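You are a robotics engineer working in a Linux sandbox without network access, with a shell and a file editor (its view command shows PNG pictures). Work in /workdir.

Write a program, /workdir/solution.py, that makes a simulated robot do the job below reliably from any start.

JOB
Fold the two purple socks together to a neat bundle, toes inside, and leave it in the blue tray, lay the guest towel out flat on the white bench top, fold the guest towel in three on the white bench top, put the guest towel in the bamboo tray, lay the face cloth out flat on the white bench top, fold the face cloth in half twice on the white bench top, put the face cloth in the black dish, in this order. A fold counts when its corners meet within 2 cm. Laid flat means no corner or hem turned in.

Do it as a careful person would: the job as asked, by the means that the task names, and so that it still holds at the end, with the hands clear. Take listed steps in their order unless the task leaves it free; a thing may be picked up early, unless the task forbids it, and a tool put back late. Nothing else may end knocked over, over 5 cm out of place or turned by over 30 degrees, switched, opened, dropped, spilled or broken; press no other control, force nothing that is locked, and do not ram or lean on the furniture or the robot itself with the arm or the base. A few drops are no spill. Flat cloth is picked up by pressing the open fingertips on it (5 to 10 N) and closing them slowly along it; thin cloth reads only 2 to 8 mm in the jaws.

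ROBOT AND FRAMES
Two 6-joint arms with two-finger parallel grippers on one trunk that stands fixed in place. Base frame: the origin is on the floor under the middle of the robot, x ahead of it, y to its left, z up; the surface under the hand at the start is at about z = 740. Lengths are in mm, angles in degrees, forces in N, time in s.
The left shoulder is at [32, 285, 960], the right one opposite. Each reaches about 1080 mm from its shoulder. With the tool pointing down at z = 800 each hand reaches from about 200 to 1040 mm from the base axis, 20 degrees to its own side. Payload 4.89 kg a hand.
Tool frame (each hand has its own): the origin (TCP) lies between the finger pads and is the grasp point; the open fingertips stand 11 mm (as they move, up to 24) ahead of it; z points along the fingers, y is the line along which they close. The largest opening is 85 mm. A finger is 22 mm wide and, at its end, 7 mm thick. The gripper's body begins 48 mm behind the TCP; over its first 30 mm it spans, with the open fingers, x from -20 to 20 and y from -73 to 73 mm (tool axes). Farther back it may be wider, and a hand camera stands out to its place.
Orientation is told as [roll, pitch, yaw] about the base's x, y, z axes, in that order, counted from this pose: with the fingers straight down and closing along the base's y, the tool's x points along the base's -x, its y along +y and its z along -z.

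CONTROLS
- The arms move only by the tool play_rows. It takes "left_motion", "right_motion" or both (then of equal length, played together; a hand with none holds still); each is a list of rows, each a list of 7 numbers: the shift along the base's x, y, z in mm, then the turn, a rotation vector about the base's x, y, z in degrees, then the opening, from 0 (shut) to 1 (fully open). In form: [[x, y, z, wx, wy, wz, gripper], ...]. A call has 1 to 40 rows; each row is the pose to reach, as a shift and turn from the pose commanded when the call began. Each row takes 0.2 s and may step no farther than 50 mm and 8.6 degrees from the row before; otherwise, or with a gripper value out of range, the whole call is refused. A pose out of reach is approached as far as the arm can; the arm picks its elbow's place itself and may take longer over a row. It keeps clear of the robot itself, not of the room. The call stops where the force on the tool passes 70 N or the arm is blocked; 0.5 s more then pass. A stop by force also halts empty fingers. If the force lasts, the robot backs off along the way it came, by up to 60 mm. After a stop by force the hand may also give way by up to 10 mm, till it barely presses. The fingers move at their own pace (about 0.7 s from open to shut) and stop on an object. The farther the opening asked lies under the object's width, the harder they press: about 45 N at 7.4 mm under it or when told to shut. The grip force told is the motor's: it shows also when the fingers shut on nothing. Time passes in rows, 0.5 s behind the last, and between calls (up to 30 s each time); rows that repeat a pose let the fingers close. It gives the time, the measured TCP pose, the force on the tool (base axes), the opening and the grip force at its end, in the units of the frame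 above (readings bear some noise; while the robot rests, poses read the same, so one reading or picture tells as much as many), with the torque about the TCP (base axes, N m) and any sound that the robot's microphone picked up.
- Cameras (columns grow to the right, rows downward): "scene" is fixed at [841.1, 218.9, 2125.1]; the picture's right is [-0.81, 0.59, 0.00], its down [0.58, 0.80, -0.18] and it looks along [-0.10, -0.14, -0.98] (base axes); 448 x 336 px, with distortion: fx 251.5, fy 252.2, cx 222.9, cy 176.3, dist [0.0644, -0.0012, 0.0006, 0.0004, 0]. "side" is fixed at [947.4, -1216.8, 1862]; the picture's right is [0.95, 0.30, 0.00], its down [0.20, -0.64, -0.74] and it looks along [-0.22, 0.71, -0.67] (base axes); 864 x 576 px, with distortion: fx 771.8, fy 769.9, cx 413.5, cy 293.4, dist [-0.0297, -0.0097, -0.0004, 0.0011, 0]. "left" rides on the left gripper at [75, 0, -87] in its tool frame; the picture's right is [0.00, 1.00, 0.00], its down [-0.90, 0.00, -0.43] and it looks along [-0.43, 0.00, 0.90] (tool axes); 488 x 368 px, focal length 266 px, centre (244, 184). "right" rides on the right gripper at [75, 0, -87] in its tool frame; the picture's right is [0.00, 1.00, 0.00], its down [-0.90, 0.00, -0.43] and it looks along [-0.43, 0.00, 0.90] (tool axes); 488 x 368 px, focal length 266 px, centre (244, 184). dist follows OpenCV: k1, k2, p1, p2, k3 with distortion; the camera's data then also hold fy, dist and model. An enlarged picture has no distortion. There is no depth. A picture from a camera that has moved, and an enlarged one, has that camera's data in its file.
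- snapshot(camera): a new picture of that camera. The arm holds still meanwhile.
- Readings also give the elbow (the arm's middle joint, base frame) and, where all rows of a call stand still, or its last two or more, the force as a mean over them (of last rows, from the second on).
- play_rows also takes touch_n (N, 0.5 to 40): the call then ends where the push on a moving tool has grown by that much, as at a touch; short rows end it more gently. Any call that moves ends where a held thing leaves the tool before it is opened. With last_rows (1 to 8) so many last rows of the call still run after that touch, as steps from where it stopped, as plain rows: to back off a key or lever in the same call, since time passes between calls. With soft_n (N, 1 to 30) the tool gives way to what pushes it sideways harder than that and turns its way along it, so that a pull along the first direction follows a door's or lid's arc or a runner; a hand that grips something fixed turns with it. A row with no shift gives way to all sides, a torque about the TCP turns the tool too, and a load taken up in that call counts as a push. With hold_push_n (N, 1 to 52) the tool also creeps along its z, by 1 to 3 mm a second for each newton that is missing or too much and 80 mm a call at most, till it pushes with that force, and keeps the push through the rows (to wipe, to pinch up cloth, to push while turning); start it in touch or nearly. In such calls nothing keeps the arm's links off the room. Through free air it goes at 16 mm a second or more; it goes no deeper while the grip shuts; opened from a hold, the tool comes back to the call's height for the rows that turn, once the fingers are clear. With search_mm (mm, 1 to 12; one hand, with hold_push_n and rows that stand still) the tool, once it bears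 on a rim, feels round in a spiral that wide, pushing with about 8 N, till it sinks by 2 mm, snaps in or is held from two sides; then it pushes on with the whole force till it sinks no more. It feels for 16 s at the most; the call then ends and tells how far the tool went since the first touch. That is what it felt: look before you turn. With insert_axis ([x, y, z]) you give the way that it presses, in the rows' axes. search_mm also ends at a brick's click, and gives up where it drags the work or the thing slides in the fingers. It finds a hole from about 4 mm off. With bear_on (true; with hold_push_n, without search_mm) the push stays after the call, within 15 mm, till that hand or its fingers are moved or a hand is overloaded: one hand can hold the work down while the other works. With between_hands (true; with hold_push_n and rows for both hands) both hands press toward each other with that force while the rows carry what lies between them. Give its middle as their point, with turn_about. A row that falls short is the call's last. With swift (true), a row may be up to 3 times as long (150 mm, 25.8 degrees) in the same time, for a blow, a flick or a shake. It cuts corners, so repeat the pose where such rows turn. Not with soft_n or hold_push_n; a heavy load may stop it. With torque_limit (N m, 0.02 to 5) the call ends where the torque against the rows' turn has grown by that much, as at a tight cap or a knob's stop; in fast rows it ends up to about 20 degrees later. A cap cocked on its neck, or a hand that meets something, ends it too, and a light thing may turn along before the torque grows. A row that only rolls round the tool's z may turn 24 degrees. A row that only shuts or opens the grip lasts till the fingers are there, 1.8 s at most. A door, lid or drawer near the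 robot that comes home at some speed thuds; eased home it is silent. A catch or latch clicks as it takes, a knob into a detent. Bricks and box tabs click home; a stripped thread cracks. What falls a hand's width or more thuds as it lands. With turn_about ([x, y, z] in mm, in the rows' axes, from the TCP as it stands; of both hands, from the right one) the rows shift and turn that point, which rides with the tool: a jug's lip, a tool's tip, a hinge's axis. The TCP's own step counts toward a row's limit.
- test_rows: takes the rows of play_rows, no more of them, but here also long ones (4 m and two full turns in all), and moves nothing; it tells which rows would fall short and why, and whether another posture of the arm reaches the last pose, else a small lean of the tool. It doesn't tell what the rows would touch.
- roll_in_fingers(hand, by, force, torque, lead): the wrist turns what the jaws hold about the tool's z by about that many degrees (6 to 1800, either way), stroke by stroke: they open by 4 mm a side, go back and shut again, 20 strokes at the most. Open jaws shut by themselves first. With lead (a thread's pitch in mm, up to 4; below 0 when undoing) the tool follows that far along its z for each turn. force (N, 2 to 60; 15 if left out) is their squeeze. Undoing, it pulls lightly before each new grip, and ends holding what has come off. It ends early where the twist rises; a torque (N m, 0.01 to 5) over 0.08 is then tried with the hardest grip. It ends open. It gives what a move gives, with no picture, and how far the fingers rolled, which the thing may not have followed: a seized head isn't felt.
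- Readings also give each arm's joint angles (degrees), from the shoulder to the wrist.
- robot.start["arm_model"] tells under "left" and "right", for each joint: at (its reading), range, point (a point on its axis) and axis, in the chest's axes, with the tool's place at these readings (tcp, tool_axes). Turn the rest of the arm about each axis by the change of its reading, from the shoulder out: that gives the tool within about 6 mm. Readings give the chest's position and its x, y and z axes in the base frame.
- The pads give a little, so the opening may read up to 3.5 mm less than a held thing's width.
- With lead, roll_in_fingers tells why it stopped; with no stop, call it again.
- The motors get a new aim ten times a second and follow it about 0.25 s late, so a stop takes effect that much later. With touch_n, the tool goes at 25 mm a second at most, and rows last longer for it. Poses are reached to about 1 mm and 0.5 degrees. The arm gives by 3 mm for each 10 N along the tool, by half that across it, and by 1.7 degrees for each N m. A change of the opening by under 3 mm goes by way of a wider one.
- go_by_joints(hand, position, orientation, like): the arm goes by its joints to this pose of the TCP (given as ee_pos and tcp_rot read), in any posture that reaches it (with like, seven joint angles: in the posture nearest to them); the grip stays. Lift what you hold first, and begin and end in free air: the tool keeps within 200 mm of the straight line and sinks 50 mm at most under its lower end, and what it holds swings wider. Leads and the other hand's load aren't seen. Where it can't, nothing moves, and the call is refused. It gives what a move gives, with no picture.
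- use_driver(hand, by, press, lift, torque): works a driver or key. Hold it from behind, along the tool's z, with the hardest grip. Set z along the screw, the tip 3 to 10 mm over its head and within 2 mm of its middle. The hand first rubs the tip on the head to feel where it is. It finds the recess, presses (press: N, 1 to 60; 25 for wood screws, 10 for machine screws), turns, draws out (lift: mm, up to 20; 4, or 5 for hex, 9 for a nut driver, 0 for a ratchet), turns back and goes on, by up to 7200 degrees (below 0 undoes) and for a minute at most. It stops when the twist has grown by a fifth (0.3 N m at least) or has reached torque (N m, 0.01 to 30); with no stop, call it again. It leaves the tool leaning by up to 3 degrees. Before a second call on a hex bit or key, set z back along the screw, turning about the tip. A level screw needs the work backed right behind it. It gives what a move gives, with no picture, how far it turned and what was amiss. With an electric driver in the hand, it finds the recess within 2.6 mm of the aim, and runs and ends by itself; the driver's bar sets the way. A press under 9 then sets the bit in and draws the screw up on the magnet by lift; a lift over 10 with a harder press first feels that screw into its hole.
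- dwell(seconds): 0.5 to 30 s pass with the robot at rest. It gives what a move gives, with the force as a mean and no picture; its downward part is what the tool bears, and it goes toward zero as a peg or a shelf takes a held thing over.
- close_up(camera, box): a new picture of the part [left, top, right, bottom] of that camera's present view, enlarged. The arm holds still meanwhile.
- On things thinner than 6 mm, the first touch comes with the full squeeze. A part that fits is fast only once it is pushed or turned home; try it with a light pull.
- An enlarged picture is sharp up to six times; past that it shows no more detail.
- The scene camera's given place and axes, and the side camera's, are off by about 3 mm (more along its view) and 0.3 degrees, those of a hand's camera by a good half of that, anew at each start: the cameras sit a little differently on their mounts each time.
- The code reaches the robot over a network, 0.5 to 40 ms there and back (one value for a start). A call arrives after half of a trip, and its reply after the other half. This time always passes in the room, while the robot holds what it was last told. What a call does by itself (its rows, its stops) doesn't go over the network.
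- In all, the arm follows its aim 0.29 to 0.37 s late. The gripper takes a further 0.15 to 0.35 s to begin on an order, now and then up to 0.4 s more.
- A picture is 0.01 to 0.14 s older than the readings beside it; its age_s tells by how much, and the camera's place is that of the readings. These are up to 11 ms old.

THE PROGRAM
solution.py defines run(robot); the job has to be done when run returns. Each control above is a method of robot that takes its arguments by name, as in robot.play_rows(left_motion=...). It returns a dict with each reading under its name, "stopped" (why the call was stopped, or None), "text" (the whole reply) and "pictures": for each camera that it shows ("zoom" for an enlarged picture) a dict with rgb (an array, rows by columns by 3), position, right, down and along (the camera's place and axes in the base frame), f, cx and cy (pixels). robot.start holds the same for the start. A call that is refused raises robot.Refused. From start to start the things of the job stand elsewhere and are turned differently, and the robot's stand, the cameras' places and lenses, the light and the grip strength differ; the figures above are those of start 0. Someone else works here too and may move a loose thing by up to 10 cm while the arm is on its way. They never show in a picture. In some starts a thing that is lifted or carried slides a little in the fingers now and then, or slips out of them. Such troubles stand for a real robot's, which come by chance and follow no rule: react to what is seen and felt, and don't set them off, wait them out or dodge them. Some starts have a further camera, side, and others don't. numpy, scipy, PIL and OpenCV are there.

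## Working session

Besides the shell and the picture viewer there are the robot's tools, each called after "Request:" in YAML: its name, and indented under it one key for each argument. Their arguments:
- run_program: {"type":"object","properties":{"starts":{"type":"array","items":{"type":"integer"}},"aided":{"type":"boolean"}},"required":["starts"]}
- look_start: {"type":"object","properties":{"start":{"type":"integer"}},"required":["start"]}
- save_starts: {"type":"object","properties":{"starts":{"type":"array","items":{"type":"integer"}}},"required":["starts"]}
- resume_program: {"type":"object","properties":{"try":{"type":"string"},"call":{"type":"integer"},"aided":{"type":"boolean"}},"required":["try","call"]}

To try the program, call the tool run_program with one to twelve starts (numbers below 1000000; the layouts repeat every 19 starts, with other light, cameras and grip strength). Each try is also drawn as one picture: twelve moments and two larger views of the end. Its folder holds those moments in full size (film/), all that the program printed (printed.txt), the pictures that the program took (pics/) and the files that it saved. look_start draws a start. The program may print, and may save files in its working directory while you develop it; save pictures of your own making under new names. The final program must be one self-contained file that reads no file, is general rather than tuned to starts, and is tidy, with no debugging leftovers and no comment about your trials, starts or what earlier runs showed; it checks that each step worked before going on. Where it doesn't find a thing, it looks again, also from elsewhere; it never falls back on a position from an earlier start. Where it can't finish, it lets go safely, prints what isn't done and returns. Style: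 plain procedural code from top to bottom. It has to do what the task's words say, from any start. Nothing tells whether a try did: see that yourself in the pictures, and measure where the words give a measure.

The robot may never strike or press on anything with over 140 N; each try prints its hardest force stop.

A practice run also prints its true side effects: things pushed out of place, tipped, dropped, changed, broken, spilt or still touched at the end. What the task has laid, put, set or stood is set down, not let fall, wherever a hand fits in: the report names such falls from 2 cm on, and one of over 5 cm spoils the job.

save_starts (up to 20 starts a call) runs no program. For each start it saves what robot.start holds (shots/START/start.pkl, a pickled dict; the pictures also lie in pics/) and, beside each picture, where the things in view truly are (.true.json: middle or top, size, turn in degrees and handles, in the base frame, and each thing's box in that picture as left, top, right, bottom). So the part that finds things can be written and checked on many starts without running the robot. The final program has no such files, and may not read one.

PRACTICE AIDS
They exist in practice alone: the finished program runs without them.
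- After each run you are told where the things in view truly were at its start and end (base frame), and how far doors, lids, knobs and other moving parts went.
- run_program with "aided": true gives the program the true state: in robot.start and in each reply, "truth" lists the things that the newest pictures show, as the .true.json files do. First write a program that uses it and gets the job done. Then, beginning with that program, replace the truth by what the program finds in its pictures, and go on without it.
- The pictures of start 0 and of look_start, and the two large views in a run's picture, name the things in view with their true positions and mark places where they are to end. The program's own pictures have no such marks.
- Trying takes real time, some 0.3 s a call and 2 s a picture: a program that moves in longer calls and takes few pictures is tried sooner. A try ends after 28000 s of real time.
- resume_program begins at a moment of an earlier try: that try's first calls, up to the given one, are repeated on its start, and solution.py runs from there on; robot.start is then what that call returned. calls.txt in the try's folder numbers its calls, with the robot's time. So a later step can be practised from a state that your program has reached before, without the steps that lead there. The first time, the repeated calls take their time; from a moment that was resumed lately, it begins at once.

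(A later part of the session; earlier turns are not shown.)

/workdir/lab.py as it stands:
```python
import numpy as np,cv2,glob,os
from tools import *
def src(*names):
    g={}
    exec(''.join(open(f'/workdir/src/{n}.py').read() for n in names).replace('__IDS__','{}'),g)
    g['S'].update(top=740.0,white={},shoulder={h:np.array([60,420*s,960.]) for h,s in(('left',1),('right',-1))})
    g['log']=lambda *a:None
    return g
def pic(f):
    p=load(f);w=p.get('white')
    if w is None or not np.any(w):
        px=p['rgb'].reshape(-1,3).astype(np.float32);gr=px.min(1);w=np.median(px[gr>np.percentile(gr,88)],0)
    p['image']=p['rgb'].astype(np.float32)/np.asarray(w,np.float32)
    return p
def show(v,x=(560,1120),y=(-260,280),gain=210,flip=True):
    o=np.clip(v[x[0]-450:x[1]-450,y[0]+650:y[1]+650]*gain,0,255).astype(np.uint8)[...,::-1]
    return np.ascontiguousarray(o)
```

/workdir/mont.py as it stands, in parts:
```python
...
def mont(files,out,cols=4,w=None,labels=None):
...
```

Request:
run_program:
  starts: [407,408,409,410,411,412,413,414,415,416,417,418]

```text
start 407: the program ran to its end; ended at 734 s after 317 calls; force stops 0; side effects: none; picture: runs/017_start407/film.png
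truly, at the start (base frame, mm): sock tray top [739.0, 517.0, 745.0], turned -91.0 degrees; purple sock middle [928.0, -20.0, 742.0]; purple sock middle [717.0, 12.0, 742.0]; guest towel middle [826.0, -439.0, 777.0]; white bench top top [938.0, 33.0, 740.0], turned -90.0 degrees; bath tray top [951.0, 412.0, 745.0], turned -91.0 degrees; face cloth middle [944.0, -435.0, 767.0]; cloth dish top [708.0, 313.0, 745.0], turned -90.0 degrees; black dish middle [708.0, 313.0, 751.0], turned -90.0 degrees; brown laundry basket middle [865.0, -385.0, 772.0], turned -95.0 degrees
truly, at the end (base frame, mm): sock tray top [739.0, 517.0, 745.0], turned -91.0 degrees; purple sock middle [715.0, 517.0, 760.0]; purple sock middle [720.0, 517.0, 761.0]; guest towel middle [945.0, 404.0, 754.0]; white bench top top [938.0, 33.0, 740.0], turned -90.0 degrees; bath tray top [951.0, 412.0, 745.0], turned -91.0 degrees; face cloth middle [705.0, 316.0, 758.0]; cloth dish top [708.0, 313.0, 745.0], turned -90.0 degrees; black dish middle [708.0, 313.0, 751.0], turned -90.0 degrees; brown laundry basket middle [865.0, -385.0, 772.0], turned -95.0 degrees; blue tray middle [739.0, 517.0, 756.0], turned -91.0 degrees; bamboo tray middle [951.0, 412.0, 753.0], turned -91.0 degrees; room door lever middle [399.0, 672.0, 1021.0], turned to -0.0 degrees (shut 0.0, open 40.0)
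truly, parts that move: room door lever turns from 0 (shut) to 40 (open) degrees: -0 at the start, -0 to -0 on the way, -0 at the end
Trying again: the next corner does not show
Done.

start 408: the program ran to its end; ended at 470 s after 203 calls; force stops 0; side effects: none; picture: runs/017_start408/film.png
truly, at the start (base frame, mm): sock tray top [712.0, 520.0, 745.0], turned -84.0 degrees; purple sock middle [718.0, -12.0, 742.0]; purple sock middle [927.0, -12.0, 742.0]; guest towel middle [786.0, -438.0, 777.0]; white bench top top [938.0, 33.0, 740.0], turned -90.0 degrees; bath tray top [945.0, 428.0, 745.0], turned -86.0 degrees; face cloth middle [903.0, -425.0, 767.0]; cloth dish top [708.0, 313.0, 745.0], turned -90.0 degrees; brown laundry basket middle [821.0, -382.0, 772.0], turned -90.0 degrees; black dish middle [708.0, 313.0, 751.0], turned -90.0 degrees
truly, at the end (base frame, mm): sock tray top [712.0, 520.0, 745.0], turned -84.0 degrees; purple sock middle [713.0, 518.0, 759.0]; purple sock middle [705.0, 515.0, 758.0]; guest towel middle [950.0, 434.0, 754.0]; white bench top top [938.0, 33.0, 740.0], turned -90.0 degrees; bath tray top [945.0, 428.0, 745.0], turned -86.0 degrees; face cloth middle [713.0, 316.0, 758.0]; cloth dish top [708.0, 313.0, 745.0], turned -90.0 degrees; black dish middle [708.0, 313.0, 751.0], turned -90.0 degrees; brown laundry basket middle [821.0, -382.0, 772.0], turned -90.0 degrees; blue tray middle [712.0, 520.0, 756.0], turned -84.0 degrees; bamboo tray middle [945.0, 428.0, 753.0], turned -86.0 degrees
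Done.

start 409: the program ran to its end; ended at 575 s after 248 calls; force stops 0; side effects: none; picture: runs/017_start409/film.png
truly, at the start (base frame, mm): sock tray top [696.0, 509.0, 745.0], turned -89.0 degrees; purple sock middle [718.0, 24.0, 742.0]; purple sock middle [879.0, -26.0, 743.0]; guest towel middle [730.0, -438.0, 777.0]; white bench top top [938.0, 33.0, 740.0], turned -90.0 degrees; bath tray top [932.0, 426.0, 745.0], turned -94.0 degrees; face cloth middle [846.0, -424.0, 767.0]; cloth dish top [708.0, 313.0, 745.0], turned -90.0 degrees; brown laundry basket middle [764.0, -381.0, 772.0], turned -90.0 degrees; black dish middle [708.0, 313.0, 751.0], turned -90.0 degrees
truly, at the end (base frame, mm): sock tray top [696.0, 509.0, 745.0], turned -89.0 degrees; purple sock middle [697.0, 499.0, 759.0]; purple sock middle [689.0, 497.0, 761.0]; guest towel middle [932.0, 432.0, 754.0]; white bench top top [938.0, 33.0, 740.0], turned -90.0 degrees; bath tray top [932.0, 426.0, 745.0], turned -94.0 degrees; face cloth middle [713.0, 313.0, 758.0]; cloth dish top [708.0, 313.0, 745.0], turned -90.0 degrees; black dish middle [708.0, 313.0, 751.0], turned -90.0 degrees; brown laundry basket middle [764.0, -381.0, 772.0], turned -90.0 degrees; blue tray middle [696.0, 509.0, 756.0], turned -89.0 degrees; bamboo tray middle [932.0, 426.0, 753.0], turned -94.0 degrees; room door lever middle [399.0, 672.0, 1021.0], turned to -0.0 degrees (shut 0.0, open 40.0)
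truly, parts that move: room door lever turns from 0 (shut) to 40 (open) degrees: -0 at the start, -0 to -0 on the way, -0 at the end
Done.

start 410: the program ran to its end; ended at 699 s after 297 calls; force stops 0; side effects: none; picture: runs/017_start410/film.png
truly, at the start (base frame, mm): sock tray top [717.0, 513.0, 745.0], turned -91.0 degrees; purple sock middle [928.0, 5.0, 743.0]; purple sock middle [669.0, -10.0, 742.0]; guest towel middle [772.0, -436.0, 777.0]; white bench top top [938.0, 33.0, 740.0], turned -90.0 degrees; bath tray top [937.0, 405.0, 745.0], turned -86.0 degrees; face cloth middle [889.0, -429.0, 767.0]; cloth dish top [708.0, 313.0, 745.0], turned -90.0 degrees; black dish middle [708.0, 313.0, 751.0], turned -90.0 degrees; brown laundry basket middle [809.0, -382.0, 772.0], turned -93.0 degrees; blue tray middle [717.0, 513.0, 756.0], turned -91.0 degrees
truly, at the end (base frame, mm): sock tray top [717.0, 513.0, 745.0], turned -91.0 degrees; purple sock middle [742.0, 513.0, 759.0]; purple sock middle [728.0, 516.0, 760.0]; guest towel middle [944.0, 406.0, 754.0]; white bench top top [938.0, 33.0, 740.0], turned -90.0 degrees; bath tray top [937.0, 405.0, 745.0], turned -86.0 degrees; face cloth middle [706.0, 312.0, 759.0]; cloth dish top [708.0, 313.0, 745.0], turned -90.0 degrees; black dish middle [708.0, 313.0, 751.0], turned -90.0 degrees; brown laundry basket middle [809.0, -382.0, 772.0], turned -93.0 degrees; blue tray middle [717.0, 513.0, 756.0], turned -91.0 degrees; bamboo tray middle [937.0, 405.0, 753.0], turned -86.0 degrees; room door lever middle [399.0, 672.0, 1021.0], turned to -0.0 degrees (shut 0.0, open 40.0)
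truly, parts that move: room door lever turns from 0 (shut) to 40 (open) degrees: -0 at the start, -0 to -0 on the way, -0 at the end
Trying again: the cloth slipped or the arm was stopped
Trying again: the cloth slipped or the arm was stopped
Done.

start 411: the program ran to its end; ended at 631 s after 266 calls; force stops 0; side effects: none; picture: runs/017_start411/film.png
truly, at the start (base frame, mm): sock tray top [709.0, 521.0, 745.0], turned -88.0 degrees; purple sock middle [718.0, -9.0, 742.0]; purple sock middle [878.0, -24.0, 743.0]; guest towel middle [772.0, -435.0, 777.0]; white bench top top [938.0, 33.0, 740.0], turned -90.0 degrees; bath tray top [939.0, 398.0, 745.0], turned -87.0 degrees; face cloth middle [888.0, -416.0, 767.0]; cloth dish top [708.0, 313.0, 745.0], turned -90.0 degrees; brown laundry basket middle [803.0, -377.0, 772.0], turned -87.0 degrees; black dish middle [708.0, 313.0, 751.0], turned -90.0 degrees
truly, at the end (base frame, mm): sock tray top [709.0, 521.0, 745.0], turned -88.0 degrees; purple sock middle [717.0, 522.0, 758.0]; purple sock middle [703.0, 520.0, 760.0]; guest towel middle [942.0, 391.0, 755.0]; white bench top top [938.0, 33.0, 740.0], turned -90.0 degrees; bath tray top [939.0, 398.0, 745.0], turned -87.0 degrees; face cloth middle [705.0, 305.0, 758.0]; cloth dish top [708.0, 313.0, 745.0], turned -90.0 degrees; black dish middle [708.0, 313.0, 751.0], turned -90.0 degrees; brown laundry basket middle [802.0, -378.0, 772.0], turned -87.0 degrees; blue tray middle [709.0, 521.0, 756.0], turned -88.0 degrees; bamboo tray middle [939.0, 398.0, 753.0], turned -87.0 degrees
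Done.

start 412: the program ran to its end; ended at 1332 s after 544 calls; force stops 0; side effects: none; picture: runs/017_start412/film.png
truly, at the start (base frame, mm): sock tray top [689.0, 521.0, 745.0], turned -87.0 degrees; purple sock middle [717.0, -2.0, 742.0]; purple sock middle [928.0, 7.0, 742.0]; guest towel middle [782.0, -427.0, 777.0]; white bench top top [938.0, 33.0, 740.0], turned -90.0 degrees; bath tray top [931.0, 438.0, 745.0], turned -93.0 degrees; face cloth middle [899.0, -416.0, 767.0]; cloth dish top [708.0, 313.0, 745.0], turned -90.0 degrees; brown laundry basket middle [818.0, -372.0, 772.0], turned -92.0 degrees; black dish middle [708.0, 313.0, 751.0], turned -90.0 degrees
truly, at the end (base frame, mm): sock tray top [689.0, 521.0, 745.0], turned -87.0 degrees; purple sock middle [684.0, 520.0, 765.0]; purple sock middle [682.0, 521.0, 763.0]; guest towel middle [927.0, 438.0, 754.0]; white bench top top [938.0, 33.0, 740.0], turned -90.0 degrees; bath tray top [931.0, 438.0, 745.0], turned -93.0 degrees; face cloth middle [715.0, 312.0, 758.0]; cloth dish top [708.0, 313.0, 745.0], turned -90.0 degrees; black dish middle [708.0, 313.0, 751.0], turned -90.0 degrees; brown laundry basket middle [818.0, -372.0, 772.0], turned -92.0 degrees; blue tray middle [689.0, 521.0, 756.0], turned -87.0 degrees; bamboo tray middle [931.0, 438.0, 753.0], turned -93.0 degrees
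Trying again: the next corner does not show
Trying again: the next corner does not show
Trying again: the next corner does not show
Done.

start 413: the program ran to its end; ended at 500 s after 215 calls; force stops 0; side effects: none; picture: runs/017_start413/film.png
truly, at the start (base frame, mm): sock tray top [698.0, 507.0, 745.0], turned -87.0 degrees; purple sock middle [878.0, 13.0, 742.0]; purple sock middle [718.0, -3.0, 743.0]; guest towel middle [749.0, -432.0, 777.0]; white bench top top [938.0, 33.0, 740.0], turned -90.0 degrees; bath tray top [943.0, 436.0, 745.0], turned -92.0 degrees; face cloth middle [867.0, -425.0, 767.0]; cloth dish top [708.0, 313.0, 745.0], turned -90.0 degrees; black dish middle [708.0, 313.0, 751.0], turned -90.0 degrees; brown laundry basket middle [787.0, -377.0, 772.0], turned -94.0 degrees
truly, at the end (base frame, mm): sock tray top [698.0, 507.0, 745.0], turned -87.0 degrees; purple sock middle [695.0, 507.0, 765.0]; purple sock middle [697.0, 508.0, 763.0]; guest towel middle [937.0, 449.0, 754.0]; white bench top top [938.0, 33.0, 740.0], turned -90.0 degrees; bath tray top [943.0, 436.0, 745.0], turned -92.0 degrees; face cloth middle [714.0, 320.0, 758.0]; cloth dish top [708.0, 313.0, 745.0], turned -90.0 degrees; black dish middle [708.0, 313.0, 751.0], turned -90.0 degrees; brown laundry basket middle [787.0, -378.0, 772.0], turned -93.0 degrees; blue tray middle [698.0, 507.0, 756.0], turned -87.0 degrees; bamboo tray middle [943.0, 436.0, 753.0], turned -92.0 degrees
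Done.

start 414: the program ran to its end; ended at 616 s after 261 calls; force stops 0; side effects: none; picture: runs/017_start414/film.png
truly, at the start (base frame, mm): sock tray top [716.0, 532.0, 745.0], turned -90.0 degrees; purple sock middle [669.0, -16.0, 742.0]; purple sock middle [928.0, -7.0, 742.0]; guest towel middle [753.0, -437.0, 777.0]; white bench top top [938.0, 33.0, 740.0], turned -90.0 degrees; bath tray top [938.0, 401.0, 745.0], turned -94.0 degrees; face cloth middle [869.0, -415.0, 767.0]; cloth dish top [708.0, 313.0, 745.0], turned -90.0 degrees; black dish middle [708.0, 313.0, 751.0], turned -90.0 degrees; brown laundry basket middle [784.0, -378.0, 772.0], turned -86.0 degrees
truly, at the end (base frame, mm): sock tray top [716.0, 532.0, 745.0], turned -90.0 degrees; purple sock middle [725.0, 517.0, 762.0]; purple sock middle [745.0, 517.0, 762.0]; guest towel middle [940.0, 410.0, 754.0]; white bench top top [938.0, 33.0, 740.0], turned -90.0 degrees; bath tray top [938.0, 401.0, 745.0], turned -94.0 degrees; face cloth middle [715.0, 314.0, 758.0]; cloth dish top [708.0, 313.0, 745.0], turned -90.0 degrees; black dish middle [708.0, 313.0, 751.0], turned -90.0 degrees; brown laundry basket middle [784.0, -378.0, 772.0], turned -86.0 degrees; blue tray middle [716.0, 532.0, 756.0], turned -90.0 degrees; bamboo tray middle [938.0, 401.0, 753.0], turned -94.0 degrees; room door lever middle [399.0, 672.0, 1021.0], turned to -0.0 degrees (shut 0.0, open 40.0)
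truly, parts that move: room door lever turns from 0 (shut) to 40 (open) degrees: -0 at the start, -0 to -0 on the way, -0 at the end
Done.

start 415: the program ran to its end; ended at 880 s after 367 calls; force stops 0; side effects: none; picture: runs/017_start415/film.png
truly, at the start (base frame, mm): sock tray top [722.0, 517.0, 745.0], turned -86.0 degrees; purple sock middle [927.0, 9.0, 742.0]; purple sock middle [718.0, -11.0, 742.0]; guest towel middle [846.0, -448.0, 777.0]; white bench top top [938.0, 33.0, 740.0], turned -90.0 degrees; bath tray top [947.0, 400.0, 745.0], turned -88.0 degrees; face cloth middle [963.0, -436.0, 767.0]; cloth dish top [708.0, 313.0, 745.0], turned -90.0 degrees; black dish middle [708.0, 313.0, 751.0], turned -90.0 degrees
truly, at the end (base frame, mm): sock tray top [722.0, 517.0, 745.0], turned -86.0 degrees; purple sock middle [704.0, 514.0, 760.0]; purple sock middle [711.0, 515.0, 762.0]; guest towel middle [942.0, 403.0, 754.0]; white bench top top [938.0, 33.0, 740.0], turned -90.0 degrees; bath tray top [947.0, 400.0, 745.0], turned -88.0 degrees; face cloth middle [714.0, 312.0, 758.0]; cloth dish top [708.0, 313.0, 745.0], turned -90.0 degrees; black dish middle [708.0, 313.0, 751.0], turned -90.0 degrees; blue tray middle [722.0, 517.0, 756.0], turned -86.0 degrees; brown laundry basket middle [881.0, -392.0, 772.0], turned -91.0 degrees; bamboo tray middle [947.0, 400.0, 753.0], turned -88.0 degrees; room door lever middle [399.0, 672.0, 1021.0], turned to -0.0 degrees (shut 0.0, open 40.0)
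truly, parts that move: room door lever turns from 0 (shut) to 40 (open) degrees: -0 at the start, -0 to -0 on the way, -0 at the end
Trying again: no corner came to hand
Trying again: no corner came to hand
Done.

start 416: the program ran to its end; ended at 666 s after 277 calls; force stops 0; side effects: none; picture: runs/017_start416/film.png
truly, at the start (base frame, mm): sock tray top [708.0, 508.0, 745.0], turned -90.0 degrees; purple sock middle [880.0, -2.0, 742.0]; purple sock middle [717.0, 21.0, 743.0]; guest towel middle [773.0, -430.0, 777.0]; white bench top top [938.0, 33.0, 740.0], turned -90.0 degrees; bath tray top [945.0, 424.0, 745.0], turned -88.0 degrees; face cloth middle [889.0, -412.0, 767.0]; cloth dish top [710.0, 314.0, 745.0], turned -90.0 degrees; black dish middle [710.0, 314.0, 751.0], turned -90.0 degrees; brown laundry basket middle [805.0, -372.0, 772.0], turned -88.0 degrees
truly, at the end (base frame, mm): sock tray top [708.0, 508.0, 745.0], turned -90.0 degrees; purple sock middle [688.0, 496.0, 764.0]; purple sock middle [697.0, 498.0, 762.0]; guest towel middle [953.0, 429.0, 756.0]; white bench top top [938.0, 33.0, 740.0], turned -90.0 degrees; bath tray top [945.0, 424.0, 745.0], turned -88.0 degrees; face cloth middle [714.0, 319.0, 758.0]; cloth dish top [710.0, 314.0, 745.0], turned -90.0 degrees; black dish middle [710.0, 314.0, 751.0], turned -90.0 degrees; brown laundry basket middle [805.0, -372.0, 772.0], turned -88.0 degrees; blue tray middle [708.0, 508.0, 756.0], turned -90.0 degrees; bamboo tray middle [945.0, 424.0, 753.0], turned -88.0 degrees; room door lever middle [399.0, 672.0, 1021.0], turned to -0.0 degrees (shut 0.0, open 40.0)
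truly, parts that move: room door lever turns from 0 (shut) to 40 (open) degrees: -0 at the start, -0 to -0 on the way, -0 at the end
Done.

start 417: the program ran to its end; ended at 601 s after 258 calls; force stops 0; side effects: none; picture: runs/017_start417/film.png
truly, at the start (base frame, mm): sock tray top [709.0, 518.0, 745.0], turned -99.0 degrees; purple sock middle [669.0, 4.0, 742.0]; purple sock middle [928.0, 5.0, 742.0]; guest towel middle [744.0, -442.0, 777.0]; white bench top top [938.0, 33.0, 740.0], turned -90.0 degrees; bath tray top [936.0, 402.0, 745.0], turned -92.0 degrees; face cloth middle [860.0, -422.0, 767.0]; cloth dish top [708.0, 313.0, 745.0], turned -90.0 degrees; black dish middle [708.0, 313.0, 751.0], turned -90.0 degrees; brown laundry basket middle [775.0, -384.0, 772.0], turned -87.0 degrees
truly, at the end (base frame, mm): sock tray top [709.0, 518.0, 745.0], turned -99.0 degrees; purple sock middle [699.0, 509.0, 764.0]; purple sock middle [699.0, 511.0, 762.0]; guest towel middle [942.0, 399.0, 754.0]; white bench top top [938.0, 33.0, 740.0], turned -90.0 degrees; bath tray top [936.0, 402.0, 745.0], turned -92.0 degrees; face cloth middle [714.0, 312.0, 758.0]; cloth dish top [708.0, 313.0, 745.0], turned -90.0 degrees; black dish middle [708.0, 313.0, 751.0], turned -90.0 degrees; brown laundry basket middle [775.0, -384.0, 772.0], turned -87.0 degrees; blue tray middle [709.0, 518.0, 756.0], turned -99.0 degrees; bamboo tray middle [936.0, 402.0, 753.0], turned -92.0 degrees; room door lever middle [399.0, 672.0, 1021.0], turned to -0.0 degrees (shut 0.0, open 40.0)
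truly, parts that move: room door lever turns from 0 (shut) to 40 (open) degrees: -0 at the start, -0 to -0 on the way, -0 at the end
Done.

start 418: the program ran to its end; ended at 748 s after 325 calls; force stops 0; side effects: none; picture: runs/017_start418/film.png
truly, at the start (base frame, mm): sock tray top [717.0, 523.0, 745.0], turned -87.0 degrees; purple sock middle [669.0, -16.0, 742.0]; purple sock middle [927.0, -29.0, 742.0]; guest towel middle [737.0, -423.0, 777.0]; white bench top top [938.0, 33.0, 740.0], turned -90.0 degrees; bath tray top [941.0, 442.0, 745.0], turned -89.0 degrees; face cloth middle [853.0, -410.0, 767.0]; cloth dish top [708.0, 313.0, 745.0], turned -90.0 degrees; brown laundry basket middle [771.0, -367.0, 772.0], turned -90.0 degrees; black dish middle [708.0, 313.0, 751.0], turned -90.0 degrees; blue tray middle [717.0, 523.0, 756.0], turned -87.0 degrees
truly, at the end (base frame, mm): sock tray top [717.0, 523.0, 745.0], turned -87.0 degrees; purple sock middle [729.0, 525.0, 763.0]; purple sock middle [737.0, 525.0, 762.0]; guest towel middle [940.0, 453.0, 754.0]; white bench top top [938.0, 33.0, 740.0], turned -90.0 degrees; bath tray top [941.0, 442.0, 745.0], turned -89.0 degrees; face cloth middle [707.0, 316.0, 758.0]; cloth dish top [708.0, 313.0, 745.0], turned -90.0 degrees; black dish middle [708.0, 313.0, 751.0], turned -90.0 degrees; brown laundry basket middle [772.0, -370.0, 772.0], turned -90.0 degrees; blue tray middle [717.0, 523.0, 756.0], turned -87.0 degrees; bamboo tray middle [941.0, 442.0, 753.0], turned -89.0 degrees; room door lever middle [399.0, 672.0, 1021.0], turned to -0.0 degrees (shut 0.0, open 40.0)
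truly, parts that move: room door lever turns from 0 (shut) to 40 (open) degrees: -0 at the start, -0 to -0 on the way, -0 at the end
Trying again: the cloth slipped or the arm was stopped
Trying again: the corners do not meet
Trying again: the cloth slipped or the arm was stopped
Done.
```

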